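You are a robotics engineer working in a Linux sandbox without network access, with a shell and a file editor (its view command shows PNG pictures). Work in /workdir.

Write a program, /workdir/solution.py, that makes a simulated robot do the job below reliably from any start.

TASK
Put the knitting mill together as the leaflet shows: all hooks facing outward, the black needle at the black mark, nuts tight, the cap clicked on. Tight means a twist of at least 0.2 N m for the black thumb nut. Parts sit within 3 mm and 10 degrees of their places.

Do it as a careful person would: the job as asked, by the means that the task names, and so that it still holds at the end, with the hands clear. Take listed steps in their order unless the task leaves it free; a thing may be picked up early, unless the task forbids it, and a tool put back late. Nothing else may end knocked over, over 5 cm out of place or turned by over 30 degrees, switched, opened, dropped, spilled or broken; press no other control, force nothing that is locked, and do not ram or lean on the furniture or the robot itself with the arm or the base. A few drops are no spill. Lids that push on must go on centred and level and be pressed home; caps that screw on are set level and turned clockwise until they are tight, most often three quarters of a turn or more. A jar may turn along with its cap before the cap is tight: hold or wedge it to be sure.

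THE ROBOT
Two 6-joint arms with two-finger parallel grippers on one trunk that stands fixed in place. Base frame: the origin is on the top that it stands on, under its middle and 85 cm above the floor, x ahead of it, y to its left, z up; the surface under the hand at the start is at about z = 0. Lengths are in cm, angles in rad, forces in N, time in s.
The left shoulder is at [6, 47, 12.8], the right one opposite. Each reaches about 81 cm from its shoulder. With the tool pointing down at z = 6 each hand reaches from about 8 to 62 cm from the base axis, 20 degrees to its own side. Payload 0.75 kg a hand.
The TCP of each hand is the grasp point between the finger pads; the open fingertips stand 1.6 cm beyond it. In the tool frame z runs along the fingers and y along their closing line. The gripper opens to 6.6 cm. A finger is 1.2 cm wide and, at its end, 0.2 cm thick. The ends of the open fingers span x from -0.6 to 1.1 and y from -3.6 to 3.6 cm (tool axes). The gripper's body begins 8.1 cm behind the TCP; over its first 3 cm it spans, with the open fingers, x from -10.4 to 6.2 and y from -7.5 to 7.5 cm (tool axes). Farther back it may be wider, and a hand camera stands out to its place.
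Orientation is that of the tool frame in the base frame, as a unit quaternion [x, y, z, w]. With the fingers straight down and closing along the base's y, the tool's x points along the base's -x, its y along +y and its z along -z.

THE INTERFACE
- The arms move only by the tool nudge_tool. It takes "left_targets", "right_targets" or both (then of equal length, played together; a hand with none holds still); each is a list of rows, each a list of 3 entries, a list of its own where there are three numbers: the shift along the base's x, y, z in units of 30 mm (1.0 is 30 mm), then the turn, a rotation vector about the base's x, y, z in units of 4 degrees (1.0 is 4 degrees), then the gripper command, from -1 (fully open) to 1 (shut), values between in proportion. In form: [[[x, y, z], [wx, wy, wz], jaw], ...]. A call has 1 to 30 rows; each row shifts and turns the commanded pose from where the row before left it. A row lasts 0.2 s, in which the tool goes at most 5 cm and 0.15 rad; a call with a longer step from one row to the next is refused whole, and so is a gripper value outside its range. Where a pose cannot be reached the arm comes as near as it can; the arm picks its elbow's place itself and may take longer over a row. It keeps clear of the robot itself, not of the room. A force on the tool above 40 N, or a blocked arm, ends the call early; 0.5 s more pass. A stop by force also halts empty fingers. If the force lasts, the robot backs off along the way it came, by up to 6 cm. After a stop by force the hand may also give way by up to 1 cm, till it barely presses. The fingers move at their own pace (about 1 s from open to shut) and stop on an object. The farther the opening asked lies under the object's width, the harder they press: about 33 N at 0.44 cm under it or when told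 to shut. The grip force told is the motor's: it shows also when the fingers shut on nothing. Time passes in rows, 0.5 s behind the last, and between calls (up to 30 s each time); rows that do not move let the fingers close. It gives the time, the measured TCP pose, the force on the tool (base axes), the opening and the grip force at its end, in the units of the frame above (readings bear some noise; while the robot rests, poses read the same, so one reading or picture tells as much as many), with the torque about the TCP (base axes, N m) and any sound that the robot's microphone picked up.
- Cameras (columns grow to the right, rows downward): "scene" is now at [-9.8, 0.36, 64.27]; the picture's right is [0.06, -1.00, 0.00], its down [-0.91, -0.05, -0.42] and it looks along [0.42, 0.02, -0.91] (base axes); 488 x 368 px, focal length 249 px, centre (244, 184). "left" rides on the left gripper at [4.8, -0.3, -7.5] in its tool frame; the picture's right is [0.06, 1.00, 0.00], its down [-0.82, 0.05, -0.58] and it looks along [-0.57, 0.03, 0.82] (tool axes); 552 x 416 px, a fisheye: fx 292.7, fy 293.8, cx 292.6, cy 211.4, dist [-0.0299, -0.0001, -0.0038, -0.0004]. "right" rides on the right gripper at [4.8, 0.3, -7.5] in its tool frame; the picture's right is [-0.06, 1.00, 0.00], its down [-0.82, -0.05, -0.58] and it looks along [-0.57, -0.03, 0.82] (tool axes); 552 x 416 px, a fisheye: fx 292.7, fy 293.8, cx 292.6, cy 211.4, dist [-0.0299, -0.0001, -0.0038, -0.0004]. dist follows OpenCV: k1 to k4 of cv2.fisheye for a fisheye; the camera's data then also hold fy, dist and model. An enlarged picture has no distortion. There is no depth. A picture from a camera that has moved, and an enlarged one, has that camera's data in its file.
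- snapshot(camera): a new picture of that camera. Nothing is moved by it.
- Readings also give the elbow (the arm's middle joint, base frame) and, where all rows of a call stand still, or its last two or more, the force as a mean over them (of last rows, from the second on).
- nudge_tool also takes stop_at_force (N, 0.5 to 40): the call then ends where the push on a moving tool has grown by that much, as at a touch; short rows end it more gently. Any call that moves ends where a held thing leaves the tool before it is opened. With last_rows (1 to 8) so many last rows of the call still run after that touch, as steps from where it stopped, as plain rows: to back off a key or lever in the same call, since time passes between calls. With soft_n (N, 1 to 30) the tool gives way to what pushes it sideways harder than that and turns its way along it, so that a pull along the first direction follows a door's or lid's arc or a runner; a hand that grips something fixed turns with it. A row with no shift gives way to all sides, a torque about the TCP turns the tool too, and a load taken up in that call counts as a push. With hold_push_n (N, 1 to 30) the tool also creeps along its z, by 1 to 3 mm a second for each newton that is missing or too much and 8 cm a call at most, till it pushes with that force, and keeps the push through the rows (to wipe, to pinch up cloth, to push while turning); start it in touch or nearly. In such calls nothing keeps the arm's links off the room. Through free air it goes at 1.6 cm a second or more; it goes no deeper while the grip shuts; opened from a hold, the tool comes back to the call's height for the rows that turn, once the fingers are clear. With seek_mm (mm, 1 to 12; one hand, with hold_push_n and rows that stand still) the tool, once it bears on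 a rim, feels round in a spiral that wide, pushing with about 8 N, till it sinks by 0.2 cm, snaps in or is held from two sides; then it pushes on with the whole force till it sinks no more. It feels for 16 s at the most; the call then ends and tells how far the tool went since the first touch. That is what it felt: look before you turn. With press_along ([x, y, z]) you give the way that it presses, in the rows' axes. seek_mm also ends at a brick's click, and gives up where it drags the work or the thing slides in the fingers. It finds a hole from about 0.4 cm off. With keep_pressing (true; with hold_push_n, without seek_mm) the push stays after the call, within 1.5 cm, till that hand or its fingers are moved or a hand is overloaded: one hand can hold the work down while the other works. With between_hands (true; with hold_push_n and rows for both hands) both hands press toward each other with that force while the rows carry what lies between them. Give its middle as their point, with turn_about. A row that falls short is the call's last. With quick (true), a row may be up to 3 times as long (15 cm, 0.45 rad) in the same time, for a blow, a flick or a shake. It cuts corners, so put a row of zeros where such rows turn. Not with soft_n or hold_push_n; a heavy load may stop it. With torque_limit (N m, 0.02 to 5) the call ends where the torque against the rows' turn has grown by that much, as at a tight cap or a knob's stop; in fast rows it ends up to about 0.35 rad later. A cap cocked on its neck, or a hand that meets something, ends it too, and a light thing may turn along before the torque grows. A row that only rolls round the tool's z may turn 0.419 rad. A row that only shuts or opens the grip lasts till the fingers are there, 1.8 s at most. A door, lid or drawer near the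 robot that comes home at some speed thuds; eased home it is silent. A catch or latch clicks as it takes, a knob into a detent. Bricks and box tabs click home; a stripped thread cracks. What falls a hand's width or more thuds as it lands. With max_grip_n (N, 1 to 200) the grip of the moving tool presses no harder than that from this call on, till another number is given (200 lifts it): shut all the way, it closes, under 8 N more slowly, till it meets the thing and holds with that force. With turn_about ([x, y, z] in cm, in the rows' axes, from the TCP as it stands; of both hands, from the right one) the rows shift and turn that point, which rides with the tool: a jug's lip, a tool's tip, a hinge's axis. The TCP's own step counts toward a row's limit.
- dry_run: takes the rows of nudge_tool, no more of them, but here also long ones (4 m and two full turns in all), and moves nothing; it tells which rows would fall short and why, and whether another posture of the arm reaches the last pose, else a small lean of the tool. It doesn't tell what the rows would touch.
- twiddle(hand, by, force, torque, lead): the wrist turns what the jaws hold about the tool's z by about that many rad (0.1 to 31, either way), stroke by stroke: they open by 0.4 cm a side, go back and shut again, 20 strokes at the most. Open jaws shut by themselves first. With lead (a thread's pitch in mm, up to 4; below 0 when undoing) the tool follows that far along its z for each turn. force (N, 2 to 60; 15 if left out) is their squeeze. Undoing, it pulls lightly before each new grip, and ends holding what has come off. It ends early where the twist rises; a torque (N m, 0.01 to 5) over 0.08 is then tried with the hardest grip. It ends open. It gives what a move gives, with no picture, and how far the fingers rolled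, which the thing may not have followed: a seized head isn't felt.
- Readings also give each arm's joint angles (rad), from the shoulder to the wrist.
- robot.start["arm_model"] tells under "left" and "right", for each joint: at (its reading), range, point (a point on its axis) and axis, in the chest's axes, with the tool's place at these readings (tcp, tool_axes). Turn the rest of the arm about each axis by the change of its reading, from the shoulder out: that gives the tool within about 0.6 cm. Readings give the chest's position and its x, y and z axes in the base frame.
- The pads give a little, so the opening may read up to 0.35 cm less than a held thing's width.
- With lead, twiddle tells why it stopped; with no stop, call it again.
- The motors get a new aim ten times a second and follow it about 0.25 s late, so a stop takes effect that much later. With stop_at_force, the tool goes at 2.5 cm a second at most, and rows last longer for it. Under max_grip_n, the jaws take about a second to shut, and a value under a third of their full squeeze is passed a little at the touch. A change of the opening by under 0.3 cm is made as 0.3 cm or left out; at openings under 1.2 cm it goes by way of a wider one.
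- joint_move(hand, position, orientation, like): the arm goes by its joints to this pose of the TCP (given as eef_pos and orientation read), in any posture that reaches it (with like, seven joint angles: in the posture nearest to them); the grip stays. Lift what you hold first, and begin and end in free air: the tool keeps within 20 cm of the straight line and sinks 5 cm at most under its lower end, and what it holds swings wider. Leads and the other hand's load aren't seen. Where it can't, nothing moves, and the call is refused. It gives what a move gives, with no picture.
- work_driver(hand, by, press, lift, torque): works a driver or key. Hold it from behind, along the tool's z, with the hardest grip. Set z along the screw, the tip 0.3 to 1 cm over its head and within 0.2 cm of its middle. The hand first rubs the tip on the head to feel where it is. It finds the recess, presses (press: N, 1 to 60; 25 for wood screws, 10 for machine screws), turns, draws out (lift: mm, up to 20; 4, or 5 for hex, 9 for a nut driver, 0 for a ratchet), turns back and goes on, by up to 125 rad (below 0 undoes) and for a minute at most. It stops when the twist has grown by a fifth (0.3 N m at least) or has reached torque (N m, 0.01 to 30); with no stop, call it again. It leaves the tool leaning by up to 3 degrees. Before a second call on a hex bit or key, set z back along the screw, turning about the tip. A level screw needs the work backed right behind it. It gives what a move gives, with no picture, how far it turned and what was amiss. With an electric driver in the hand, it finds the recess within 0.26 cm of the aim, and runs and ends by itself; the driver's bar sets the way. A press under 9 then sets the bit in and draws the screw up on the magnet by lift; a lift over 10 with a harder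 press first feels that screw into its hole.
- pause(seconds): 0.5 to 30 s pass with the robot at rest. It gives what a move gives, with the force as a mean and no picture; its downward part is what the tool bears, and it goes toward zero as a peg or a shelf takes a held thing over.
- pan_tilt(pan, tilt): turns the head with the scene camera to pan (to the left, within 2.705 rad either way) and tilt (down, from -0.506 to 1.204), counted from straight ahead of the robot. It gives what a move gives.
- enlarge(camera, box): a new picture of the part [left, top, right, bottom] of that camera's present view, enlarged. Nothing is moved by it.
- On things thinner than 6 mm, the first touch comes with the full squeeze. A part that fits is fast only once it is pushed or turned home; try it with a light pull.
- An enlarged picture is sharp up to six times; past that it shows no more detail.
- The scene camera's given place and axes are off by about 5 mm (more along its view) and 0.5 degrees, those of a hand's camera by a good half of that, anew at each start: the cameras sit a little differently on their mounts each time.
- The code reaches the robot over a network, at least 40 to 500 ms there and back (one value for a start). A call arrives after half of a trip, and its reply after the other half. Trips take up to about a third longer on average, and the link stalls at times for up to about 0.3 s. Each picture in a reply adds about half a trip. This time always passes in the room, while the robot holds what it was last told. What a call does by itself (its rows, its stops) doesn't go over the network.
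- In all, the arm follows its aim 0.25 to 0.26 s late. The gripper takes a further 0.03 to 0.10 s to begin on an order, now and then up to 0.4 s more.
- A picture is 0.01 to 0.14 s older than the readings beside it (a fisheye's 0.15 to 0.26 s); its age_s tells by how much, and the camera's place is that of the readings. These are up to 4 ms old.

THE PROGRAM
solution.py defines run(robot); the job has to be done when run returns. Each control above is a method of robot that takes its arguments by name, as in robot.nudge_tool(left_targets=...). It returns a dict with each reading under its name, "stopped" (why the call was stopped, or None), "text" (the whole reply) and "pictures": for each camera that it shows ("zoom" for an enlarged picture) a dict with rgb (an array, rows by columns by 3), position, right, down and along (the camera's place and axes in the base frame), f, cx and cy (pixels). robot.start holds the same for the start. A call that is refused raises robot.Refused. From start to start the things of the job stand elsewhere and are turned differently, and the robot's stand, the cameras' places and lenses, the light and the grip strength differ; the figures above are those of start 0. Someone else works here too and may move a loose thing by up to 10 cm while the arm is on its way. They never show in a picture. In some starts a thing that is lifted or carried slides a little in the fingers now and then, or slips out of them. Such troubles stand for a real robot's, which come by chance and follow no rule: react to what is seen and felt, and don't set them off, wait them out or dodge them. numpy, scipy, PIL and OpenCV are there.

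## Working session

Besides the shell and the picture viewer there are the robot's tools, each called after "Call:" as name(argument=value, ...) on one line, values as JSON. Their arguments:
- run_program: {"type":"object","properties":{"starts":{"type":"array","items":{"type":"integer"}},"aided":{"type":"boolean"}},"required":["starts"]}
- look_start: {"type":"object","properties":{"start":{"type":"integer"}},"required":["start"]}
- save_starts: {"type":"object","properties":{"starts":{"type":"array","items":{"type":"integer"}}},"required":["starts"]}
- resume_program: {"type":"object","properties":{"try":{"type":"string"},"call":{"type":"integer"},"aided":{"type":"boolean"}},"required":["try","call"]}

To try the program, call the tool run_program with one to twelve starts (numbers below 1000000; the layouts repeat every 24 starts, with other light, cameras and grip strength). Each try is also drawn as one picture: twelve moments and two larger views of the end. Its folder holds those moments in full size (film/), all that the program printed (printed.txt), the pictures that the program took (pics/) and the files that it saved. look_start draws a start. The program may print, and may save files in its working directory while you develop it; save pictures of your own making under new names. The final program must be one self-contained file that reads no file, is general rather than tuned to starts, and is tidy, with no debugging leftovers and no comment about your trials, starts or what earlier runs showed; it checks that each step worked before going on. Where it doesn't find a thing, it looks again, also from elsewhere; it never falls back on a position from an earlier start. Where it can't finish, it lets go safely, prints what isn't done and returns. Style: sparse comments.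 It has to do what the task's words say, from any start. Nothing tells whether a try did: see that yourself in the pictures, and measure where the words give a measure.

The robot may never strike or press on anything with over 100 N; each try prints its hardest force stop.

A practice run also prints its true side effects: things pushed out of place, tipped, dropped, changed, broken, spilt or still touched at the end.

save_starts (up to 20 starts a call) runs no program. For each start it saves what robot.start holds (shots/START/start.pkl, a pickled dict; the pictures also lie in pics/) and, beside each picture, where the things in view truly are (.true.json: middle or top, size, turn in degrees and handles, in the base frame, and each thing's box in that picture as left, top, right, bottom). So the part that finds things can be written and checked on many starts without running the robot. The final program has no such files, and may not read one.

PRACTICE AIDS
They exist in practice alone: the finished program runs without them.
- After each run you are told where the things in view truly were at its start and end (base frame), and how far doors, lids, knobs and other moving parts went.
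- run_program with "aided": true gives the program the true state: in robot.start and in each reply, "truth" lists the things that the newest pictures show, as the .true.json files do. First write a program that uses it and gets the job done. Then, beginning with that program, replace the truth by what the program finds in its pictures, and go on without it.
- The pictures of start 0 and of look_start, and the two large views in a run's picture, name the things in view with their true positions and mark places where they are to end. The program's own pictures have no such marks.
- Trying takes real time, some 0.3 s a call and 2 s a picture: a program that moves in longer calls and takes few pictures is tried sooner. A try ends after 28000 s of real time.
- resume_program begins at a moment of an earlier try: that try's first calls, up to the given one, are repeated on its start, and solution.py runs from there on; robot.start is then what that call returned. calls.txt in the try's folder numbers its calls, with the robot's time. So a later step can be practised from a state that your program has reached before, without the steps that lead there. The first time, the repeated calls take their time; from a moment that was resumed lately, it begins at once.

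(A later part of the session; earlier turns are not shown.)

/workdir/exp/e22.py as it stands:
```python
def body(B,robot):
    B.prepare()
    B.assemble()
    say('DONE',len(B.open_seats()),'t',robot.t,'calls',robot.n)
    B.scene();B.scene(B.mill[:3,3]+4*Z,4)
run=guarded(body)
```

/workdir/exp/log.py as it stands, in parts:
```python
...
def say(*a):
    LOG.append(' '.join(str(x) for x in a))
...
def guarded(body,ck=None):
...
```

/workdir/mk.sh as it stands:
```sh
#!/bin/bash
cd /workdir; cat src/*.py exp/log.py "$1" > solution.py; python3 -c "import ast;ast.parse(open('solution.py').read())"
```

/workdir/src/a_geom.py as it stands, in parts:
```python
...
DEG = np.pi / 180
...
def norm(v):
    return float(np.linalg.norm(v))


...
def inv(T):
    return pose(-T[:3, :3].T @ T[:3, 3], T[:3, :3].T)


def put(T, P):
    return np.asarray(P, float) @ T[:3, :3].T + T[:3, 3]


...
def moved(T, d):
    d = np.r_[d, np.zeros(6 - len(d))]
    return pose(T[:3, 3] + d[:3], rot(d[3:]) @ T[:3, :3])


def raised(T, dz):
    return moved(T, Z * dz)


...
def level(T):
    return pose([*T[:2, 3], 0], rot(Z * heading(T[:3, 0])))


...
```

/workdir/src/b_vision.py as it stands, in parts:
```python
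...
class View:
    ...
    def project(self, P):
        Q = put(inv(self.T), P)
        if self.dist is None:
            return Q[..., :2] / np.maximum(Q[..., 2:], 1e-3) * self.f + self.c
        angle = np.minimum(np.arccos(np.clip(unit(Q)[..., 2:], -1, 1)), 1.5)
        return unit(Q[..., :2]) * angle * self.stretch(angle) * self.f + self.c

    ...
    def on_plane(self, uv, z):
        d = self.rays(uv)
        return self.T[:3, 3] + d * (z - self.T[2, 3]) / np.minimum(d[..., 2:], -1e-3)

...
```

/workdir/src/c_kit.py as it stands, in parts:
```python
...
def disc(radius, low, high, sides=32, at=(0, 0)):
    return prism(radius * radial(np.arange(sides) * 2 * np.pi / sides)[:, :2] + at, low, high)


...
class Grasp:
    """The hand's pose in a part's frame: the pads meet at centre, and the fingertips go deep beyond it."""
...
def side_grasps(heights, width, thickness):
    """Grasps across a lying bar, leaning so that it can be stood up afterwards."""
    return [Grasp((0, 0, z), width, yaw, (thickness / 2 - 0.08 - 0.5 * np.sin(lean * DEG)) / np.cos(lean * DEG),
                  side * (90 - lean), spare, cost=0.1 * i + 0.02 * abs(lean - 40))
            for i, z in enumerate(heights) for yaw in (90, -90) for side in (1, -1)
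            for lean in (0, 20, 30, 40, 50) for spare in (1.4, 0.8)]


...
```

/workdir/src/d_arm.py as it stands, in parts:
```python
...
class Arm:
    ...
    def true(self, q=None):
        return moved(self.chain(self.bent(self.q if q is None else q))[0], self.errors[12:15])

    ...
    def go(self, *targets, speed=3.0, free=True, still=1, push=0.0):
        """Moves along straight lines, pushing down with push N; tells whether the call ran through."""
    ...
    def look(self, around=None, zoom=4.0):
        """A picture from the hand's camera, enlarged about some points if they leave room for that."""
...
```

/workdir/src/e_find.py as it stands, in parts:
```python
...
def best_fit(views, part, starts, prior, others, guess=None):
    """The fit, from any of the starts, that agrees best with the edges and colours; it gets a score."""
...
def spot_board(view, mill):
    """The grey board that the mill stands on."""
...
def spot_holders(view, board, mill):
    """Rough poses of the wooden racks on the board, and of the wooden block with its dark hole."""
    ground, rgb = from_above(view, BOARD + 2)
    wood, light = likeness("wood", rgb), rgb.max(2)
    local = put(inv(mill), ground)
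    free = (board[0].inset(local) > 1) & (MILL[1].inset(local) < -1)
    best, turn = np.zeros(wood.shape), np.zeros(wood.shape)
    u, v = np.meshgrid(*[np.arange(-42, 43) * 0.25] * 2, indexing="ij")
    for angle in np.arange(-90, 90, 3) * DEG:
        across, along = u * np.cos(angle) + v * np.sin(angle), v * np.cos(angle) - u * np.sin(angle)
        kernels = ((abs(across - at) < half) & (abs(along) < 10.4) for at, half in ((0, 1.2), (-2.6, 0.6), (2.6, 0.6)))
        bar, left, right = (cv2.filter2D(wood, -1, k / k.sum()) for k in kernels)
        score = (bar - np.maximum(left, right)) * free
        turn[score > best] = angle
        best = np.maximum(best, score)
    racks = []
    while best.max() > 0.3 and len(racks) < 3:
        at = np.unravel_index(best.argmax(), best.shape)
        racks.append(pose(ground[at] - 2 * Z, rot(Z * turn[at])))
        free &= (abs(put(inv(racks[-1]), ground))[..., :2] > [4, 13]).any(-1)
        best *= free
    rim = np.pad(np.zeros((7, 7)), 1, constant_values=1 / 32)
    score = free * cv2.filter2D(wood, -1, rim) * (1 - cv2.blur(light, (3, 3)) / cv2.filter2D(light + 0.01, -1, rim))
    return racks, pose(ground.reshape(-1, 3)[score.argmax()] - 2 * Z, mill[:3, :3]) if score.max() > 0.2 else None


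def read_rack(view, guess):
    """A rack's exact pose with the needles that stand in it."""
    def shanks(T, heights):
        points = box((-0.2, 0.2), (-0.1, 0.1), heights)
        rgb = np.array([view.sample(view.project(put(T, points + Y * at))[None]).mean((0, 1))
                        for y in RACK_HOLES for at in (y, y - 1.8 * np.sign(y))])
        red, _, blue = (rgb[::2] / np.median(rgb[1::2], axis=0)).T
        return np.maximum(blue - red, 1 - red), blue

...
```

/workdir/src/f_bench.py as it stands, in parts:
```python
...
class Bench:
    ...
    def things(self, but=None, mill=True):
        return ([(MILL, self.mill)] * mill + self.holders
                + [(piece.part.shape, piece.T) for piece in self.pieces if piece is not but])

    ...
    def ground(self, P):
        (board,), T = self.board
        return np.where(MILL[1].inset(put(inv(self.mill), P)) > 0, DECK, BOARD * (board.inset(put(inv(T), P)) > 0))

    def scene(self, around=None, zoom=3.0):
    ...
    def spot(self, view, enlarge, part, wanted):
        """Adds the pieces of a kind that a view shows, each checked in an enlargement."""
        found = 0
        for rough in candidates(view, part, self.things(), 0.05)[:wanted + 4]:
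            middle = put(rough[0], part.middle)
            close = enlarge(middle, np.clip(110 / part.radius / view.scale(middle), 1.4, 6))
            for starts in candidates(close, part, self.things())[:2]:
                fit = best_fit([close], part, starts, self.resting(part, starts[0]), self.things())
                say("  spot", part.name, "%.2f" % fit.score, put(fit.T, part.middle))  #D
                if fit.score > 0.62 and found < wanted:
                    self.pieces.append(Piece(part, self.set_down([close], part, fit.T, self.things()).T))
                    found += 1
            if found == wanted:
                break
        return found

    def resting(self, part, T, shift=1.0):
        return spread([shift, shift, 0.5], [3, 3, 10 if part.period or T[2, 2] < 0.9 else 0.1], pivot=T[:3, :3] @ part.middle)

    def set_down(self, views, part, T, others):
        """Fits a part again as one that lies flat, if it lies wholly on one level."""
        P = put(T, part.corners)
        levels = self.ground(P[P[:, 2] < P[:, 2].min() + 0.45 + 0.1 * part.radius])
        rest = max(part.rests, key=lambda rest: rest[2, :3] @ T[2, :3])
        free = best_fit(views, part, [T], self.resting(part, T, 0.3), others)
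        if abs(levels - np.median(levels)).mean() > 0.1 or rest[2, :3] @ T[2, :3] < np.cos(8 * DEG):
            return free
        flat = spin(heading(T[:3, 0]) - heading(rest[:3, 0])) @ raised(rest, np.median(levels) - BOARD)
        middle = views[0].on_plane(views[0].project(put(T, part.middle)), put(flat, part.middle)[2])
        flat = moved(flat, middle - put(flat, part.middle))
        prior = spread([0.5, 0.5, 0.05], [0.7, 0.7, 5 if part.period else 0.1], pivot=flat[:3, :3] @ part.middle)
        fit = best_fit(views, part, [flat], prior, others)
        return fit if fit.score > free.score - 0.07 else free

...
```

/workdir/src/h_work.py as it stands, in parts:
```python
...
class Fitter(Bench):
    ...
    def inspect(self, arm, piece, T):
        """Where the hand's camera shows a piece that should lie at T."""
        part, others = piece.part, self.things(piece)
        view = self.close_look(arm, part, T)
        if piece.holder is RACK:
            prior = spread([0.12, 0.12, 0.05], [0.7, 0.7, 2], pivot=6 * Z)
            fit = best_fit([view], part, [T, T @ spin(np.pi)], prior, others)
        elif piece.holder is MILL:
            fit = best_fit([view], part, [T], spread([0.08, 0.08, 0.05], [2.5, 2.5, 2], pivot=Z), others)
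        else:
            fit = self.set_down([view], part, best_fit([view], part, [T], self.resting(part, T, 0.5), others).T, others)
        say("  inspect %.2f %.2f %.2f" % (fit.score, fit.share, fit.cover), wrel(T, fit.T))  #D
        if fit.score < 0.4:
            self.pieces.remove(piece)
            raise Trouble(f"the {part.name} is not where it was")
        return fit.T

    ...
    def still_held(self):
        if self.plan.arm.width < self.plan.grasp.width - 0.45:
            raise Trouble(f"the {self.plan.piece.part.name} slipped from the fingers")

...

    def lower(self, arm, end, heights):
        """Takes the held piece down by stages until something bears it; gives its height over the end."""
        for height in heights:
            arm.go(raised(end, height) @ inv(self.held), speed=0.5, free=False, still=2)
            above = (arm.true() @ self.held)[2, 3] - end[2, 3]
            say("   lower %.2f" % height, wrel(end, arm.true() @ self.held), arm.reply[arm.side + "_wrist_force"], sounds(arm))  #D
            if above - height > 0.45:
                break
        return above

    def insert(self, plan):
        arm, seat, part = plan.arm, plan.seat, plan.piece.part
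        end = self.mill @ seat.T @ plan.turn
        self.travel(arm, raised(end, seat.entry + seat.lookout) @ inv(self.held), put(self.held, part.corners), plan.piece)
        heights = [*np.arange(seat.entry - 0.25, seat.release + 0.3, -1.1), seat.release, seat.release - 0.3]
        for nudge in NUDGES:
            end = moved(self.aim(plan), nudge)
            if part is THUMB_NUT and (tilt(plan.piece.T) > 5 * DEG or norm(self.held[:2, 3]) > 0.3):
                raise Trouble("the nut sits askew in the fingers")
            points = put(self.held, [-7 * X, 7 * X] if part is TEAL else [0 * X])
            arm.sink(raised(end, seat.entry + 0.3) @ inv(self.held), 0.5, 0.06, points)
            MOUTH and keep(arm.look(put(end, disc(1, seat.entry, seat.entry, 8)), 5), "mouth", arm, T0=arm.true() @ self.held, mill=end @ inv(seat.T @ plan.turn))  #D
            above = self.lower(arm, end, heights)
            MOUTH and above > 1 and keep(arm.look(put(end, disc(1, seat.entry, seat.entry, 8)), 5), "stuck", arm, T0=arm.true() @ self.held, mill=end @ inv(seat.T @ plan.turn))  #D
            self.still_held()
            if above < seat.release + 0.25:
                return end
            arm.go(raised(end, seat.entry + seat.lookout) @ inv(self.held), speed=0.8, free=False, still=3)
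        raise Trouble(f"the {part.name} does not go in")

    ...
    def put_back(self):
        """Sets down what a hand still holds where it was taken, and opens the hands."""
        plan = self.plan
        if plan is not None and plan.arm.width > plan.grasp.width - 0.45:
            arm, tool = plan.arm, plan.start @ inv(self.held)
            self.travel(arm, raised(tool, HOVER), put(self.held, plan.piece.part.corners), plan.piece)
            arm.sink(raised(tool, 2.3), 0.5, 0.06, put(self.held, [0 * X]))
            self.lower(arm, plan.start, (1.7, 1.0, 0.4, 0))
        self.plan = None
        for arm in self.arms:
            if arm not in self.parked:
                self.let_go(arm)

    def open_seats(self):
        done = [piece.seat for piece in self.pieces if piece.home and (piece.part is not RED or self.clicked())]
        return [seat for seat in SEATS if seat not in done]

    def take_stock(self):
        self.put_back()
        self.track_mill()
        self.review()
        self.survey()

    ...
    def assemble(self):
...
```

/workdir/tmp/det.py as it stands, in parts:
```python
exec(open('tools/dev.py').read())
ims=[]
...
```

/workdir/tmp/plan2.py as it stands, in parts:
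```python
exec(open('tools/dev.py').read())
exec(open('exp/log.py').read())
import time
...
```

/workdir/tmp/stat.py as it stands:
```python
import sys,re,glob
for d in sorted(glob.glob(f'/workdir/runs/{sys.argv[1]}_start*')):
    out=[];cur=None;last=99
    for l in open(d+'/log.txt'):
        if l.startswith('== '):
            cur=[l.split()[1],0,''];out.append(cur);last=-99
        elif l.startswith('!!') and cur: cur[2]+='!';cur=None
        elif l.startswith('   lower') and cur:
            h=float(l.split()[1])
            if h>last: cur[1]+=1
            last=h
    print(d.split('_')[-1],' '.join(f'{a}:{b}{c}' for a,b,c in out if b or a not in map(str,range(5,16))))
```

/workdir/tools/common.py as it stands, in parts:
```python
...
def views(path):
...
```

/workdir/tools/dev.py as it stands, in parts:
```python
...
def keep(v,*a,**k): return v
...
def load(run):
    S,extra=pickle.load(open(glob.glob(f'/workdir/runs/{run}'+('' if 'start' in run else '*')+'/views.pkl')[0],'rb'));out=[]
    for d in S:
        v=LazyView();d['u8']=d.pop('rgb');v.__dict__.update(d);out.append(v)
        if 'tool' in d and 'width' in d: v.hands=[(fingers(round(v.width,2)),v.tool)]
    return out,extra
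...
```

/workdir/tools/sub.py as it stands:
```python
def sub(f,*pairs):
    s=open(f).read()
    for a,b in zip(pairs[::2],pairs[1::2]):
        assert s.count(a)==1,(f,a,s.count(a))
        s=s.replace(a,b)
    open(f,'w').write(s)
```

```bash
cd /workdir && cat > tmp/e.py <<'E'
exec(open('tools/sub.py').read())
sub('src/h_work.py','''    def lower(self, arm, end, heights):
        """Takes the held piece down by stages until something bears it; gives its height over the end."""
        for height in heights:
            arm.go(raised(end, height) @ inv(self.held), speed=0.5, free=False, still=2)
            above = (arm.true() @ self.held)[2, 3] - end[2, 3]
''','''    def lower(self, arm, end, start, stop):
        """Takes the held piece down by stages between two heights over the end; tells whether it got there."""
        above = np.inf
        for height in [*np.arange(start, stop + 0.3, -1.1), *(stop - 0.3 * np.arange(4))]:
            arm.go(raised(end, height) @ inv(self.held), speed=0.5, free=False, still=2)
            before, above = above, (arm.true() @ self.held)[2, 3] - end[2, 3]
''',
'''            if above - height > 0.45:
                break
        return above
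''','''            if (height < stop and above < stop + 0.25) or (above - height > 0.45 and before - above < 0.15):
                break
        self.still_held()
        return above < stop + 0.25
''',
'''        heights = [*np.arange(seat.entry - 0.25, seat.release + 0.3, -1.1), seat.release, seat.release - 0.3]
''','',
'''            MOUTH and keep(arm.look(put(end, disc(1, seat.entry, seat.entry, 8)), 5), "mouth", arm, T0=arm.true() @ self.held, mill=end @ inv(seat.T @ plan.turn))  #D
            above = self.lower(arm, end, heights)
            MOUTH and above > 1 and keep(arm.look(put(end, disc(1, seat.entry, seat.entry, 8)), 5), "stuck", arm, T0=arm.true() @ self.held, mill=end @ inv(seat.T @ plan.turn))  #D
            self.still_held()
            if above < seat.release + 0.25:
                return end
''','''            if self.lower(arm, end, seat.entry - 0.25, seat.release):
                return end
            keep(arm.look(put(end, disc(1, seat.entry, seat.entry, 8)), 3), "stuck", arm, T0=arm.true() @ self.held, mill=end @ inv(seat.T @ plan.turn))  #D
''',
'self.lower(arm, plan.start, (1.7, 1.0, 0.4, 0))','self.lower(arm, plan.start, 1.7, 0)',
'''self.set_down([view], part, best_fit([view], part, [T], self.resting(part, T, 0.5), others).T, others)''',
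'''self.set_down(view, part, best_fit([view], part, [T], self.resting(part, T, 0.5), others).T, others, 8)''')
sub('src/f_bench.py','''self.set_down([close], part, fit.T, self.things()).T''','''self.set_down(close, part, fit.T, self.things(), 25).T''',
'''    def set_down(self, views, part, T, others):
        """Fits a part again as one that lies flat, if it lies wholly on one level."""
''','''    def set_down(self, view, part, T, others, doubt):
        """Fits a part again as one that lies flat, if it lies on one level and leans by less than doubt degrees."""
''',
'''        free = best_fit(views, part, [T], self.resting(part, T, 0.3), others)
''','''        free = best_fit([view], part, [T], self.resting(part, T, 0.3), others)
        corners, ray = put(free.T, part.corners), put(free.T, part.middle) - view.T[:3, 3]
        free.T = moved(free.T, ray / ray[2] * max(0, np.percentile(self.ground(corners) - corners[:, 2], 90)))
''',
'np.cos(8 * DEG)','np.cos(doubt * DEG)',
'views[0].on_plane(views[0].project(put(T, part.middle))','view.on_plane(view.project(put(T, part.middle))',
'fit = best_fit(views, part, [flat], prior, others)','fit = best_fit([view], part, [flat], prior, others)')
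sub('src/e_find.py','''        red, _, blue = (rgb[::2] / np.median(rgb[1::2], axis=0)).T
''','''        red, _, blue = (rgb[::2] / np.median(rgb[rgb[:, 0] >= np.median(rgb[:, 0])], axis=0)).T
''','> [4, 13]).any(-1)','> [4, 19]).any(-1)')
sub('src/c_kit.py','''    return [Grasp((0, 0, z), width, yaw, (thickness / 2 - 0.08 - 0.5 * np.sin(lean * DEG)) / np.cos(lean * DEG),
                  side * (90 - lean), spare, cost=0.1 * i + 0.02 * abs(lean - 40))
            for i, z in enumerate(heights) for yaw in (90, -90) for side in (1, -1)
            for lean in (0, 20, 30, 40, 50) for spare in (1.4, 0.8)]
''','''    return [Grasp((0, 0, z), width, yaw, (thickness / 2 - short - 0.5 * np.sin(lean * DEG)) / np.cos(lean * DEG),
                  side * (90 - lean), spare, cost=0.1 * i + 0.02 * abs(lean - 40) + 6 * (short - 0.08))
            for i, z in enumerate(heights) for yaw in (90, -90) for side in (1, -1)
            for lean in (0, 20, 30, 40, 50) for spare, short in ((1.4, 0.08), (0.8, 0.08), (0.8, 0.3))]
''')
E
python3 tmp/e.py; cat tmp/det.py | head -40; cat > tmp/a.py <<'E'
exec(open('tools/dev.py').read())
exec(open('exp/log.py').read())
import time
class R:
    n=0
    def dry_run(s,**k): return dict(text='')
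for run in ('025_start2','025_start0','025_start10','025_start14'):
    V,e=load(run);S=[i for i,v in enumerate(V) if v.tag=='scene' and v.f[0]<300]
    for i in S[1:]:
        if V[i+1].tag!='scene': continue
        w=V[i];mill=e['mill'];board=spot_board(w,mill);racks,block=spot_holders(w,board,mill)
        out=[]
        for g in racks:
            c=[v for v in V[i:i+12] if v.tag=='scene' and v.f[0]>300 and norm(v.project(put(g,3*Z))-v.size/2)<40]
            if c: f,n=read_rack(c[0],g);out.append((g[:2,3].round(1).tolist(),f.T[:2,3].round(1).tolist(),round(f.share,2),''.join(p.name[2] for p,_ in n)))
        print(run,i,len(racks),out)
E
python3 tmp/a.py
```

```text
exec(open('tools/dev.py').read())
ims=[]
for s in (1,2,4,6,8,9,10,12):
    V,e=load(f'015_start{s}');W={v.tag:v for v in V};mill=e['mill'];off=inv(mill@pose([-24,0,0]));w=W['wide']
    board=spot_board(w,mill);racks,blk=spot_holders(w,board,mill)
    print('start',s,'block',None if blk is None else put(off,blk[:3,3])[:2],end=' ')
    for T in racks:
        v=W['scene lrack' if T[1,3]>0 else 'scene rrack'];f,N=read_rack(v,T)
        print('| %.2f'%f.share,put(off,f.T[:3,3])[:2].round(2),'%.1f'%(heading((off@f.T)[:3,0])/DEG),''.join(p.name[2] for p,_ in N),end=' ')
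        if s in(2,6,8): ims.append(wire(v,[(RACK,f.T)]+[(p.shape,T@spin(np.pi)) for p,T in N],1.5,(0,120,488,240)))
    print()
sheet(ims,2)
025_start2 2 2 [([10.8, 22.2], [11.1, 23.3], 0.52, 'uuauuu'), ([11.0, -21.8], [11.3, -23.0], 0.52, 'uuuuuu')]
025_start2 41 2 []
025_start2 51 2 []
025_start2 116 2 [([11.2, -22.5], [11.4, -23.0], 0.72, ''), ([11.0, 22.8], [11.1, 23.3], 0.71, '')]
025_start2 123 2 [([11.2, -22.5], [11.4, -23.0], 0.72, ''), ([11.0, 22.2], [11.1, 23.3], 0.7, '')]
025_start2 130 2 [([11.2, -22.5], [11.4, -23.0], 0.72, ''), ([11.0, 22.2], [11.1, 23.3], 0.7, '')]
025_start2 137 2 [([11.2, -22.5], [11.3, -23.0], 0.63, ''), ([10.8, 22.2], [11.1, 23.3], 0.7, '')]
025_start2 144 2 [([11.2, -22.5], [11.4, -23.0], 0.72, ''), ([10.8, 22.2], [11.1, 23.3], 0.76, '')]
025_start0 2 2 [([10.8, 22.8], [11.2, 23.9], 0.45, 'uuauuu'), ([10.5, -21.2], [11.0, -22.4], 0.53, 'uuuuuu')]
025_start0 40 2 []
025_start0 50 2 []
025_start0 123 2 [([10.8, -21.8], [11.0, -22.4], 0.64, ''), ([11.0, 22.8], [11.2, 23.9], 0.62, '')]
025_start0 129 2 []
025_start10 2 2 [([10.5, 22.8], [11.0, 23.8], 0.48, 'uuauuu'), ([10.8, -21.5], [11.1, -22.6], 0.48, 'uuuuuu')]
025_start10 39 2 []
025_start10 49 2 []
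025_start10 126 2 [([10.8, 22.8], [11.0, 23.8], 0.72, ''), ([11.0, -22.2], [11.1, -22.6], 0.84, '')]
025_start10 134 2 [([10.8, 23.2], [11.0, 23.8], 0.72, ''), ([11.0, -22.0], [11.1, -22.6], 0.85, '')]
025_start10 151 2 [([10.8, 22.8], [11.0, 23.8], 0.72, ''), ([11.0, -22.2], [11.1, -22.6], 0.85, '')]
025_start10 157 2 []
025_start14 2 2 [([10.8, 22.0], [11.3, 23.1], 0.49, 'uuauuu'), ([11.0, -22.2], [11.5, -23.3], 0.53, 'uuuuuu')]
025_start14 30 2 [([10.8, 22.0], [11.3, 23.1], 0.49, 'uuauuu'), ([11.0, -22.2], [11.5, -23.3], 0.54, 'uuuuuu')]
025_start14 55 2 []
025_start14 66 2 []
025_start14 141 2 [([11.2, -22.8], [11.5, -23.3], 0.68, ''), ([11.0, 22.0], [11.3, 23.1], 0.66, '')]
025_start14 147 2 []
```

```bash
cd /workdir && ls runs/025_start10 | grep ck | tr '\n' ' '; cat > exp/e26.py <<'E'
def body(B,robot):
    B.take_stock()
    B.assemble()
    say('DONE',len(B.open_seats()),'t',robot.t,'calls',robot.n)
    B.scene();B.scene(B.mill[:3,3]+4*Z,4)
run=guarded(body,'/workdir/runs/025_start2/ck668.pkl')
E
./mk.sh exp/e26.py
```

```text
ck179.pkl ck272.pkl ck293.pkl ck319.pkl ck344.pkl ck365.pkl ck392.pkl ck416.pkl ck439.pkl ck465.pkl ck48.pkl ck491.pkl ck514.pkl ck538.pkl ck564.pkl ck593.pkl ck625.pkl ck658.pkl ck66.pkl ck662.pkl ck673.pkl ck676.pkl ck687.pkl ck690.pkl ck711.pkl ck91.pkl 
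```

Call:
resume_program(try="025_start2", call=668)

```text
start 2: the program ran to its end; ended at 1201 s after 73 calls; force stops 0; side effects: none; picture: runs/026_start2/film.png
truly, at the start (base frame, cm): yellow gear ring middle [27.2, 29.3, 1.6], turned 92.0 degrees; teal clamp ring middle [24.8, -24.0, 1.4], turned -50.0 degrees; black hook needle middle [11.0, 21.4, 4.5], turned 180.0 degrees; blue hook needle middle [11.0, 17.8, 4.5], turned 180.0 degrees; blue hook needle middle [11.0, 14.2, 4.5], turned 180.0 degrees; blue hook needle middle [11.0, -14.2, 4.5], turned 180.0 degrees; blue hook needle middle [11.0, -17.8, 4.5], turned 180.0 degrees; blue hook needle middle [11.0, -21.4, 4.5], turned 180.0 degrees; blue hook needle middle [11.0, -25.0, 4.5], turned 180.0 degrees; blue hook needle middle [11.0, -28.6, 4.5], turned 180.0 degrees; blue hook needle middle [11.0, -32.2, 4.5], turned 180.0 degrees; blue hook needle middle [11.0, 32.2, 4.5], turned 180.0 degrees; blue hook needle middle [11.0, 28.6, 4.5], turned 180.0 degrees; blue hook needle middle [11.0, 25.0, 4.5], turned 180.0 degrees; white crank wheel middle [10.9, -2.8, 4.2], turned -90.0 degrees; green yarn guide middle [28.4, 17.2, 1.5], turned 159.0 degrees
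truly, at the end (base frame, cm): yellow gear ring middle [23.9, 0.3, 3.0], turned 111.0 degrees; teal clamp ring middle [23.9, 0.1, 4.4], turned -62.0 degrees; black hook needle middle [18.8, 0.3, 8.1], turned 179.0 degrees; blue hook needle middle [26.5, 4.4, 8.1], turned 58.0 degrees; blue hook needle middle [28.3, 2.6, 8.1], turned 29.0 degrees; blue hook needle middle [28.9, 0.0, 8.1], turned -1.0 degrees; blue hook needle middle [28.1, -2.4, 8.1], turned -32.0 degrees; blue hook needle middle [26.3, -4.2, 8.1], turned -62.0 degrees; blue hook needle middle [23.7, -4.9, 8.1], turned -91.0 degrees; blue hook needle middle [21.2, -4.2, 8.1], turned -121.0 degrees; blue hook needle middle [19.4, -2.3, 8.1], turned -151.0 degrees; blue hook needle middle [19.5, 2.8, 8.1], turned 149.0 degrees; blue hook needle middle [21.4, 4.6, 8.1], turned 119.0 degrees; blue hook needle middle [23.9, 5.3, 8.1], turned 89.0 degrees; white crank wheel middle [17.7, -6.8, 5.6], turned -92.0 degrees; green yarn guide middle [30.2, 4.4, 6.5], turned 34.0 degrees
```

```bash
cd /workdir && ./mk.sh exp/e22.py; cat > tmp/sum.sh <<'E'
#!/bin/bash
cd /workdir; python3 tmp/stat.py $1 | sed -E 's/ [0-9]+:1( |$)/ /g; s/ [0-9]+:1( |$)/ /g; s/ [0-9]+:1( |$)/ /g'
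for d in runs/$1_start*; do echo "--- $d $(grep twist $d/log.txt | awk '{printf $2" "}') $(grep HEARD $d/log.txt | awk '{printf $2" "}') $(grep DONE $d/log.txt)"; grep -E '^!!|Error' $d/log.txt | cut -c1-150 | head -${2:-8}; done
E
chmod +x tmp/sum.sh
```

```text
(no output)
```

Call:
run_program(starts=[1,3,4,5,6,7,8,9])

```text
start 1: the program ran to its end; ended at 1231 s after 766 calls; force stops 0; side effects: none; picture: runs/027_start1/film.png
truly, at the start (base frame, cm): yellow gear ring middle [29.7, 35.4, 1.3], turned -26.0 degrees; teal clamp ring middle [24.8, -24.0, 1.4], turned -50.0 degrees; black hook needle middle [11.0, 21.4, 4.5], turned -180.0 degrees; blue hook needle middle [11.0, 17.8, 4.5], turned -180.0 degrees; blue hook needle middle [11.0, 14.2, 4.5], turned -180.0 degrees; blue hook needle middle [11.0, -14.2, 4.5], turned -180.0 degrees; blue hook needle middle [11.0, -17.8, 4.5], turned -180.0 degrees; blue hook needle middle [11.0, -21.4, 4.5], turned -180.0 degrees; blue hook needle middle [11.0, -25.0, 4.5], turned -180.0 degrees; blue hook needle middle [11.0, -28.6, 4.5], turned -180.0 degrees; blue hook needle middle [11.0, -32.2, 4.5], turned -180.0 degrees; blue hook needle middle [11.0, 32.2, 4.5], turned -180.0 degrees; blue hook needle middle [11.0, 28.6, 4.5], turned -180.0 degrees; blue hook needle middle [11.0, 25.0, 4.5], turned -180.0 degrees; white crank wheel middle [10.9, -2.8, 4.2], turned -90.0 degrees; green yarn guide middle [36.3, 14.9, 1.2], turned -28.0 degrees
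truly, at the end (base frame, cm): yellow gear ring middle [23.9, -0.1, 3.0], turned -48.0 degrees; teal clamp ring middle [23.8, -0.1, 4.4], turned -62.0 degrees; black hook needle middle [18.8, 0.1, 8.1], turned 177.0 degrees; blue hook needle middle [26.6, 4.3, 8.1], turned 59.0 degrees; blue hook needle middle [28.3, 2.4, 8.1], turned 28.0 degrees; blue hook needle middle [28.9, -0.2, 8.1], turned -2.0 degrees; blue hook needle middle [28.1, -2.7, 8.1], turned -32.0 degrees; blue hook needle middle [26.2, -4.4, 8.1], turned -62.0 degrees; blue hook needle middle [23.7, -5.0, 8.1], turned -92.0 degrees; blue hook needle middle [21.2, -4.3, 8.1], turned -122.0 degrees; blue hook needle middle [19.4, -2.4, 8.1], turned -152.0 degrees; blue hook needle middle [19.5, 2.7, 8.1], turned 148.0 degrees; blue hook needle middle [21.5, 4.5, 8.1], turned 118.0 degrees; blue hook needle middle [24.0, 5.0, 8.1], turned 88.0 degrees; white crank wheel middle [17.7, -6.9, 5.6], turned -92.0 degrees; green yarn guide middle [30.3, 4.2, 6.6], turned 33.0 degrees

start 3: the program ran to its end; ended at 1288 s after 691 calls; force stops 0; side effects: none; picture: runs/027_start3/film.png
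truly, at the start (base frame, cm): yellow gear ring middle [23.3, 29.5, 1.6], turned 127.0 degrees; teal clamp ring middle [24.8, -24.0, 1.4], turned -50.0 degrees; black hook needle middle [11.0, 21.4, 4.5], turned 180.0 degrees; blue hook needle middle [11.0, 17.8, 4.5], turned 180.0 degrees; blue hook needle middle [11.0, -14.2, 4.5], turned 180.0 degrees; blue hook needle middle [11.0, -17.8, 4.5], turned 180.0 degrees; blue hook needle middle [11.0, -21.4, 4.5], turned 180.0 degrees; blue hook needle middle [11.0, -25.0, 4.5], turned 180.0 degrees; blue hook needle middle [11.0, -28.6, 4.5], turned 180.0 degrees; blue hook needle middle [11.0, -32.2, 4.5], turned 180.0 degrees; blue hook needle middle [11.0, 32.2, 4.5], turned 180.0 degrees; blue hook needle middle [11.0, 28.6, 4.5], turned 180.0 degrees; blue hook needle middle [11.0, 25.0, 4.5], turned 180.0 degrees; white crank wheel middle [10.9, -2.8, 4.2], turned -90.0 degrees; green yarn guide middle [40.2, 20.8, 0.6], turned 92.0 degrees; orange row counter middle [3.3, 13.5, 1.1], turned -36.0 degrees
truly, at the end (base frame, cm): yellow gear ring middle [23.8, 0.0, 3.0], turned 146.0 degrees; teal clamp ring middle [23.8, 0.0, 4.4], turned -61.0 degrees; black hook needle middle [18.7, 0.0, 8.1], turned 178.0 degrees; blue hook needle middle [26.4, 4.2, 8.1], turned 58.0 degrees; blue hook needle middle [28.2, 2.3, 8.1], turned 29.0 degrees; blue hook needle middle [28.8, -0.2, 8.1], turned -2.0 degrees; blue hook needle middle [28.0, -2.8, 8.1], turned -31.0 degrees; blue hook needle middle [26.1, -4.6, 8.1], turned -62.0 degrees; blue hook needle middle [23.6, -5.2, 8.1], turned -92.0 degrees; blue hook needle middle [21.0, -4.4, 8.1], turned -122.0 degrees; blue hook needle middle [19.3, -2.5,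 8.1], turned -152.0 degrees; blue hook needle middle [19.4, 2.6, 8.1], turned 149.0 degrees; blue hook needle middle [21.3, 4.3, 8.1], turned 119.0 degrees; blue hook needle middle [23.9, 4.9, 8.1], turned 88.0 degrees; white crank wheel middle [17.5, -7.0, 5.6], turned -92.0 degrees; green yarn guide middle [30.1, 4.1, 6.5], turned 33.0 degrees

start 4: the program ran to its end; ended at 1589 s after 994 calls; force stops 0; side effects: none; picture: runs/027_start4/film.png
truly, at the start (base frame, cm): yellow gear ring middle [31.6, 26.0, 1.6], turned 78.0 degrees; teal clamp ring middle [24.8, -24.0, 1.4], turned -50.0 degrees; black hook needle middle [11.0, 21.4, 4.5], turned 180.0 degrees; blue hook needle middle [11.0, 17.8, 4.5], turned 180.0 degrees; blue hook needle middle [11.0, 14.2, 4.5], turned 180.0 degrees; blue hook needle middle [11.0, -14.2, 4.5], turned 180.0 degrees; blue hook needle middle [11.0, -17.8, 4.5], turned 180.0 degrees; blue hook needle middle [11.0, -21.4, 4.5], turned 180.0 degrees; blue hook needle middle [11.0, -25.0, 4.5], turned 180.0 degrees; blue hook needle middle [11.0, -28.6, 4.5], turned 180.0 degrees; blue hook needle middle [11.0, -32.2, 4.5], turned 180.0 degrees; blue hook needle middle [11.0, 32.2, 4.5], turned 180.0 degrees; blue hook needle middle [11.0, 28.6, 4.5], turned 180.0 degrees; blue hook needle middle [11.0, 25.0, 4.5], turned 180.0 degrees; white crank wheel middle [10.9, -2.8, 4.2], turned -90.0 degrees; green yarn guide middle [21.2, 24.6, 1.5], turned 4.0 degrees
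truly, at the end (base frame, cm): yellow gear ring middle [23.6, -0.1, 3.0], turned -5.0 degrees; teal clamp ring middle [23.6, 0.0, 4.4], turned -62.0 degrees; black hook needle middle [18.6, 0.0, 8.1], turned 177.0 degrees; blue hook needle middle [26.3, 4.1, 8.1], turned 58.0 degrees; blue hook needle middle [28.1, 2.2, 8.1], turned 28.0 degrees; blue hook needle middle [28.7, -0.3, 8.1], turned -2.0 degrees; blue hook needle middle [27.9, -2.8, 8.1], turned -32.0 degrees; blue hook needle middle [26.0, -4.6, 8.1], turned -63.0 degrees; blue hook needle middle [23.4, -5.1, 8.1], turned -92.0 degrees; blue hook needle middle [20.9, -4.4, 8.1], turned -122.0 degrees; blue hook needle middle [19.1, -2.4, 8.1], turned -152.0 degrees; blue hook needle middle [19.3, 2.6, 8.1], turned 148.0 degrees; blue hook needle middle [21.3, 4.3, 8.1], turned 118.0 degrees; blue hook needle middle [23.9, 4.9, 8.1], turned 88.0 degrees; white crank wheel middle [17.3, -7.0, 5.6], turned -93.0 degrees; green yarn guide middle [21.3, 24.6, 1.5], turned 4.0 degrees
Traceback (most recent call last):
  File "solution.py", line 1813, in run
    try: body(B,robot)
         ~~~~^^^^^^^^^
  File "solution.py", line 1845, in body
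    B.assemble()
    ~~~~~~~~~~^^
  File "solution.py", line 1752, in assemble
    raise Trouble(f"the {seat.part.name} could not be fitted")
<run_path>.Trouble: the red cap could not be fitted

start 5: the program ran to its end; ended at 1190 s after 689 calls; force stops 0; side effects: none; picture: runs/027_start5/film.png
truly, at the start (base frame, cm): yellow gear ring middle [26.3, 34.4, 1.6], turned 64.0 degrees; teal clamp ring middle [24.8, -24.0, 1.4], turned -50.0 degrees; black hook needle middle [11.0, 21.4, 4.5], turned 180.0 degrees; blue hook needle middle [11.0, 17.8, 4.5], turned 180.0 degrees; blue hook needle middle [11.0, 14.2, 4.5], turned 180.0 degrees; blue hook needle middle [11.0, -14.2, 4.5], turned 180.0 degrees; blue hook needle middle [11.0, -17.8, 4.5], turned 180.0 degrees; blue hook needle middle [11.0, -21.4, 4.5], turned 180.0 degrees; blue hook needle middle [11.0, -25.0, 4.5], turned 180.0 degrees; blue hook needle middle [11.0, -28.6, 4.5], turned 180.0 degrees; blue hook needle middle [11.0, -32.2, 4.5], turned 180.0 degrees; blue hook needle middle [11.0, 32.2, 4.5], turned 180.0 degrees; blue hook needle middle [11.0, 28.6, 4.5], turned 180.0 degrees; blue hook needle middle [11.0, 25.0, 4.5], turned 180.0 degrees; white crank wheel middle [10.9, -2.8, 4.2], turned -90.0 degrees; green yarn guide middle [19.3, 14.8, 1.5], turned -91.0 degrees
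truly, at the end (base frame, cm): yellow gear ring middle [23.8, -0.2, 3.0], turned -37.0 degrees; teal clamp ring middle [23.8, -0.2, 4.4], turned -62.0 degrees; black hook needle middle [18.7, 0.0, 8.1], turned 178.0 degrees; blue hook needle middle [26.4, 4.1, 8.1], turned 58.0 degrees; blue hook needle middle [28.3, 2.2, 8.1], turned 28.0 degrees; blue hook needle middle [28.8, -0.3, 8.1], turned -2.0 degrees; blue hook needle middle [28.0, -2.8, 8.1], turned -32.0 degrees; blue hook needle middle [26.1, -4.7, 8.1], turned -62.0 degrees; blue hook needle middle [23.6, -5.2, 8.1], turned -92.0 degrees; blue hook needle middle [21.1, -4.4, 8.1], turned -122.0 degrees; blue hook needle middle [19.3, -2.5, 8.1], turned -152.0 degrees; blue hook needle middle [19.5, 2.5, 8.1], turned 147.0 degrees; blue hook needle middle [21.4, 4.3, 8.1], turned 118.0 degrees; blue hook needle middle [23.9, 4.9, 8.1], turned 88.0 degrees; white crank wheel middle [17.5, -7.0, 5.6], turned -92.0 degrees; green yarn guide middle [30.2, 4.0, 6.6], turned 33.0 degrees

start 6: the program ran to its end; ended at 1695 s after 902 calls; force stops 0; side effects: none; picture: runs/027_start6/film.png
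truly, at the start (base frame, cm): yellow gear ring middle [25.3, 36.7, 1.3], turned -172.0 degrees; teal clamp ring middle [24.8, -24.0, 1.4], turned -50.0 degrees; blue hook needle middle [11.0, -17.8, 4.5], turned 180.0 degrees; blue hook needle middle [11.0, -21.4, 4.5], turned 180.0 degrees; blue hook needle middle [11.0, -25.0, 4.5], turned 180.0 degrees; blue hook needle middle [11.0, -28.6, 4.5], turned 180.0 degrees; blue hook needle middle [11.0, -32.2, 4.5], turned 180.0 degrees; blue hook needle middle [11.0, 32.2, 4.5], turned 180.0 degrees; white crank wheel middle [10.9, -2.8, 4.2], turned -90.0 degrees; green yarn guide middle [35.4, 23.9, 1.2], turned -68.0 degrees; orange row counter middle [2.6, 29.2, 1.1], turned 81.0 degrees; black thumb nut middle [11.1, 9.2, 1.7], turned -90.0 degrees; black thumb nut middle [11.1, 4.0, 1.7], turned -90.0 degrees; eyelet press lever middle [39.5, -48.0, 29.9], turned to -0.0 degrees (shut 0.0, open 50.0); eyelet press ram middle [42.0, -48.0, 10.9], slid to 0.0 (shut 0.0, open 2.2); ball of yarn middle [33.0, 58.0, 3.0], turned 90.0 degrees
truly, at the end (base frame, cm): yellow gear ring middle [23.7, -0.2, 3.0], turned 84.0 degrees; teal clamp ring middle [23.7, -0.3, 4.4], turned -63.0 degrees; black hook needle middle [18.7, 0.0, 8.1], turned 177.0 degrees; blue hook needle middle [26.5, 4.0, 8.1], turned 57.0 degrees; blue hook needle middle [28.2, 1.9, 8.1], turned 27.0 degrees; blue hook needle middle [28.8, -0.5, 8.1], turned -3.0 degrees; blue hook needle middle [27.9, -3.1, 8.1], turned -33.0 degrees; blue hook needle middle [25.9, -4.8, 8.1], turned -64.0 degrees; blue hook needle middle [23.4, -5.3, 8.1], turned -93.0 degrees; blue hook needle middle [20.9, -4.6, 8.1], turned -123.0 degrees; blue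 hook needle middle [19.2, -2.6, 8.1], turned -153.0 degrees; blue hook needle middle [19.4, 2.5, 8.1], turned 147.0 degrees; blue hook needle middle [21.4, 4.2, 8.1], turned 117.0 degrees; blue hook needle middle [23.9, 4.7, 8.1], turned 87.0 degrees; white crank wheel middle [17.3, -7.1, 5.6], turned -94.0 degrees; green yarn guide middle [30.1, 3.7, 6.5], turned 32.0 degrees
truly, parts that move: eyelet press lever turns from 0 (shut) to 50 (open) degrees: -0 at the start, -0 to -0 on the way, -0 at the end; eyelet press ram slides from 0 (shut) to 22 (open) mm: 0 at the start, 0 to 0 on the way, 0 at the end

start 7: the program ran to its end; ended at 1586 s after 977 calls; force stops 0; side effects: none; picture: runs/027_start7/film.png
truly, at the start (base frame, cm): yellow gear ring middle [22.8, 37.4, 1.3], turned 39.0 degrees; teal clamp ring middle [24.8, -24.0, 1.4], turned -50.0 degrees; black hook needle middle [11.1, 21.4, 4.5], turned 180.0 degrees; blue hook needle middle [11.0, 17.8, 4.5], turned 180.0 degrees; blue hook needle middle [11.0, 14.2, 4.5], turned 180.0 degrees; blue hook needle middle [11.0, -14.2, 4.5], turned 180.0 degrees; blue hook needle middle [11.0, -17.8, 4.5], turned 180.0 degrees; blue hook needle middle [11.0, -21.4, 4.5], turned 180.0 degrees; blue hook needle middle [11.0, -25.0, 4.5], turned 180.0 degrees; blue hook needle middle [11.0, -28.6, 4.5], turned 180.0 degrees; blue hook needle middle [11.0, -32.2, 4.5], turned 180.0 degrees; blue hook needle middle [11.1, 32.2, 4.5], turned 180.0 degrees; blue hook needle middle [11.1, 28.6, 4.5], turned 180.0 degrees; blue hook needle middle [11.1, 25.0, 4.5], turned 180.0 degrees; white crank wheel middle [10.9, -2.8, 4.2], turned -90.0 degrees; green yarn guide middle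 [24.6, 15.3, 1.5], turned -111.0 degrees
truly, at the end (base frame, cm): yellow gear ring middle [23.9, 0.2, 3.0], turned 45.0 degrees; teal clamp ring middle [23.8, 0.2, 4.4], turned -62.0 degrees; black hook needle middle [18.7, 0.4, 8.1], turned 177.0 degrees; blue hook needle middle [26.5, 4.4, 8.1], turned 58.0 degrees; blue hook needle middle [28.2, 2.5, 8.1], turned 27.0 degrees; blue hook needle middle [28.8, 0.0, 8.1], turned -3.0 degrees; blue hook needle middle [28.0, -2.5, 8.1], turned -33.0 degrees; blue hook needle middle [26.1, -4.3, 8.1], turned -63.0 degrees; blue hook needle middle [23.5, -4.8, 8.1], turned -93.0 degrees; blue hook needle middle [21.1, -4.1, 8.1], turned -122.0 degrees; blue hook needle middle [19.3, -2.2, 8.1], turned -153.0 degrees; blue hook needle middle [19.5, 2.9, 8.1], turned 147.0 degrees; blue hook needle middle [21.5, 4.7, 8.1], turned 118.0 degrees; blue hook needle middle [24.1, 5.3, 8.1], turned 87.0 degrees; white crank wheel middle [17.5, -6.6, 5.6], turned -95.0 degrees; green yarn guide middle [24.5, 15.3, 1.5], turned -111.0 degrees
Traceback (most recent call last):
  File "solution.py", line 1813, in run
    try: body(B,robot)
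         ~~~~^^^^^^^^^
  File "solution.py", line 1845, in body
    B.assemble()
    ~~~~~~~~~~^^
  File "solution.py", line 1752, in assemble
    raise Trouble(f"the {seat.part.name} could not be fitted")
<run_path>.Trouble: the red cap could not be fitted

start 8: the program ran to its end; ended at 1278 s after 828 calls; force stops 0; side effects: none; picture: runs/027_start8/film.png
truly, at the start (base frame, cm): yellow gear ring middle [33.0, 32.5, 1.3], turned 67.0 degrees; teal clamp ring middle [24.8, -24.0, 1.4], turned -50.0 degrees; black hook needle middle [11.0, 21.4, 4.5], turned -180.0 degrees; blue hook needle middle [11.0, 17.8, 4.5], turned -180.0 degrees; blue hook needle middle [11.0, 14.2, 4.5], turned -180.0 degrees; blue hook needle middle [11.0, -14.2, 4.5], turned -180.0 degrees; blue hook needle middle [11.0, -17.8, 4.5], turned -180.0 degrees; blue hook needle middle [11.0, -21.4, 4.5], turned -180.0 degrees; blue hook needle middle [11.0, -25.0, 4.5], turned -180.0 degrees; blue hook needle middle [11.0, -28.6, 4.5], turned -180.0 degrees; blue hook needle middle [11.0, -32.2, 4.5], turned -180.0 degrees; blue hook needle middle [11.0, 32.2, 4.5], turned -180.0 degrees; blue hook needle middle [11.0, 28.6, 4.5], turned -180.0 degrees; blue hook needle middle [11.0, 25.0, 4.5], turned -180.0 degrees; white crank wheel middle [10.9, -2.8, 4.2], turned -90.0 degrees; green yarn guide middle [19.2, 17.4, 1.5], turned 124.0 degrees
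truly, at the end (base frame, cm): yellow gear ring middle [23.7, -0.2, 3.0], turned -34.0 degrees; teal clamp ring middle [23.8, -0.1, 4.4], turned -62.0 degrees; black hook needle middle [18.8, 0.0, 8.1], turned 178.0 degrees; blue hook needle middle [26.5, 4.0, 8.1], turned 58.0 degrees; blue hook needle middle [28.3, 2.2, 8.1], turned 28.0 degrees; blue hook needle middle [28.9, -0.3, 8.1], turned -2.0 degrees; blue hook needle middle [28.2, -2.8, 8.1], turned -32.0 degrees; blue hook needle middle [26.3, -4.6, 8.1], turned -62.0 degrees; blue hook needle middle [23.8, -5.2, 8.1], turned -92.0 degrees; blue hook needle middle [21.2, -4.5, 8.1], turned -121.0 degrees; blue hook needle middle [19.4, -2.6, 8.1], turned -152.0 degrees; blue hook needle middle [19.6, 2.4, 8.1], turned 148.0 degrees; blue hook needle middle [21.4, 4.3, 8.1], turned 119.0 degrees; blue hook needle middle [24.0, 4.9, 8.1], turned 88.0 degrees; white crank wheel middle [17.7, -7.2, 5.6], turned -90.0 degrees; green yarn guide middle [30.1, 4.0, 6.5], turned 33.0 degrees

start 9: the program ran to its end; ended at 1327 s after 789 calls; force stops 0; side effects: none; picture: runs/027_start9/film.png
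truly, at the start (base frame, cm): yellow gear ring middle [24.7, 36.7, 1.3], turned 17.0 degrees; teal clamp ring middle [24.8, -24.0, 1.4], turned -50.0 degrees; black hook needle middle [11.0, 21.4, 4.5], turned 180.0 degrees; blue hook needle middle [11.0, -17.8, 4.5], turned 180.0 degrees; blue hook needle middle [11.0, -21.4, 4.5], turned 180.0 degrees; blue hook needle middle [11.0, -25.0, 4.5], turned 180.0 degrees; blue hook needle middle [11.0, -28.6, 4.5], turned 180.0 degrees; blue hook needle middle [11.0, -32.2, 4.5], turned 180.0 degrees; blue hook needle middle [11.0, 32.2, 4.5], turned 180.0 degrees; blue hook needle middle [11.0, 28.6, 4.5], turned 180.0 degrees; blue hook needle middle [11.0, 25.0, 4.5], turned 180.0 degrees; white crank wheel middle [10.9, -2.8, 4.2], turned -90.0 degrees; green yarn guide middle [27.0, 20.9, 1.5], turned -62.0 degrees; orange row counter middle [1.1, 33.2, 1.1], turned 61.0 degrees; black thumb nut middle [11.1, 9.2, 1.7], turned -90.0 degrees; black thumb nut middle [11.1, 4.0, 1.7], turned -90.0 degrees
truly, at the end (base frame, cm): yellow gear ring middle [23.6, 0.2, 3.0], turned -86.0 degrees; teal clamp ring middle [23.7, 0.1, 4.4], turned -62.0 degrees; black hook needle middle [18.7, 0.3, 8.1], turned 178.0 degrees; blue hook needle middle [26.4, 4.4, 8.1], turned 58.0 degrees; blue hook needle middle [28.1, 2.5, 8.1], turned 28.0 degrees; blue hook needle middle [28.7, -0.1, 8.1], turned -2.0 degrees; blue hook needle middle [28.0, -2.5, 8.1], turned -33.0 degrees; blue hook needle middle [26.0, -4.4, 8.1], turned -63.0 degrees; blue hook needle middle [23.4, -4.9, 8.1], turned -92.0 degrees; blue hook needle middle [21.0, -4.1, 8.1], turned -122.0 degrees; blue hook needle middle [19.2, -2.3, 8.1],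 turned -153.0 degrees; blue hook needle middle [19.4, 2.8, 8.1], turned 148.0 degrees; blue hook needle middle [21.4, 4.6, 8.1], turned 118.0 degrees; blue hook needle middle [23.9, 5.2, 8.1], turned 88.0 degrees; white crank wheel middle [17.4, -6.8, 5.6], turned -92.0 degrees; green yarn guide middle [30.2, 4.2, 6.6], turned 33.0 degrees
truly, parts that move: eyelet press lever turns from 0 (shut) to 50 (open) degrees: -0 at the start, -0 to -0 on the way, -0 at the end
```

```bash
cd /workdir && tmp/sum.sh 027
```

```text
start1 7:1 13:2 19:0! 19:0 
start3 7:1 15:1 
start4 7:1 15:1 17:1! 17:1! 17:1! 17:1! 17:1!
start5 1:2 9:1 17:1 
start6 7:1 15:1 18:0! 18:0! 
start7 0:0! 7:1 12:2 13:2 17:3! 17:0! 17:2! 17:2! 17:0!
start8 3:0! 3:6 5:2 13:1 18:0! 18:2 
start9 2:1! 10:1 18:1 
--- runs/027_start1 0.30 0.28 0.31  snap  DONE 0 t 1227.8 calls 764
!! the green yarn guide is not where it was t 1102.8 call 702 [[], []]
--- runs/027_start3 0.31 0.29  snap  DONE 0 t 1282.1 calls 689
--- runs/027_start4 0.29 0.27 0.27   
!! the cap does not click on t 1113.8 call 693 [[], []]
!! the cap does not click on t 1222.7 call 762 [[], []]
!! the cap does not click on t 1334.0 call 833 [[], []]
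!! the cap does not click on t 1445.7 call 904 [[], []]
!! the cap does not click on t 1554.8 call 973 [[], []]
--- runs/027_start5 0.29 0.30  snap  DONE 0 t 1185.3 calls 687
--- runs/027_start6 0.25 0.29 0.31  snap  DONE 0 t 1687.0 calls 900
!! the orange row counter is not where it was t 1382.1 call 704 [[], []]
!! the orange row counter is not where it was t 1439.2 call 754 [[], []]
--- runs/027_start7 0.30 0.27 0.28   
!! the left arm was stopped on its way: stopped in row 9 (left hand): the held thing left the tool; the commanded pose is now the measured one t 126.7
!! the right hand cannot reach [17.6 -8.5  9.9] t 1263.3 call 764 [[], []]
!! the right hand cannot reach [17.9 -8.2  9.9] t 1320.3 call 800 [[], []]
!! the right hand cannot reach [17.9 -8.5 10. ] t 1402.7 call 857 [[], []]
!! the right hand cannot reach [18.  -8.2  9.9] t 1486.3 call 915 [[], []]
!! the right hand cannot reach [17.9 -8.1 10. ] t 1549.0 call 955 [[], []]
--- runs/027_start8 0.31 0.30  snap  DONE 0 t 1273.6 calls 826
!! the black thumb nut is not where it was t 348.5 call 199 [[], []]
!! the orange row counter is not where it was t 1126.3 call 729 [[], []]
--- runs/027_start9 0.24 0.26 0.29 0.29  snap  DONE 0 t 1322.3 calls 787
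!! the nut is not on its stud t 343.8 call 185 [[], []]
```

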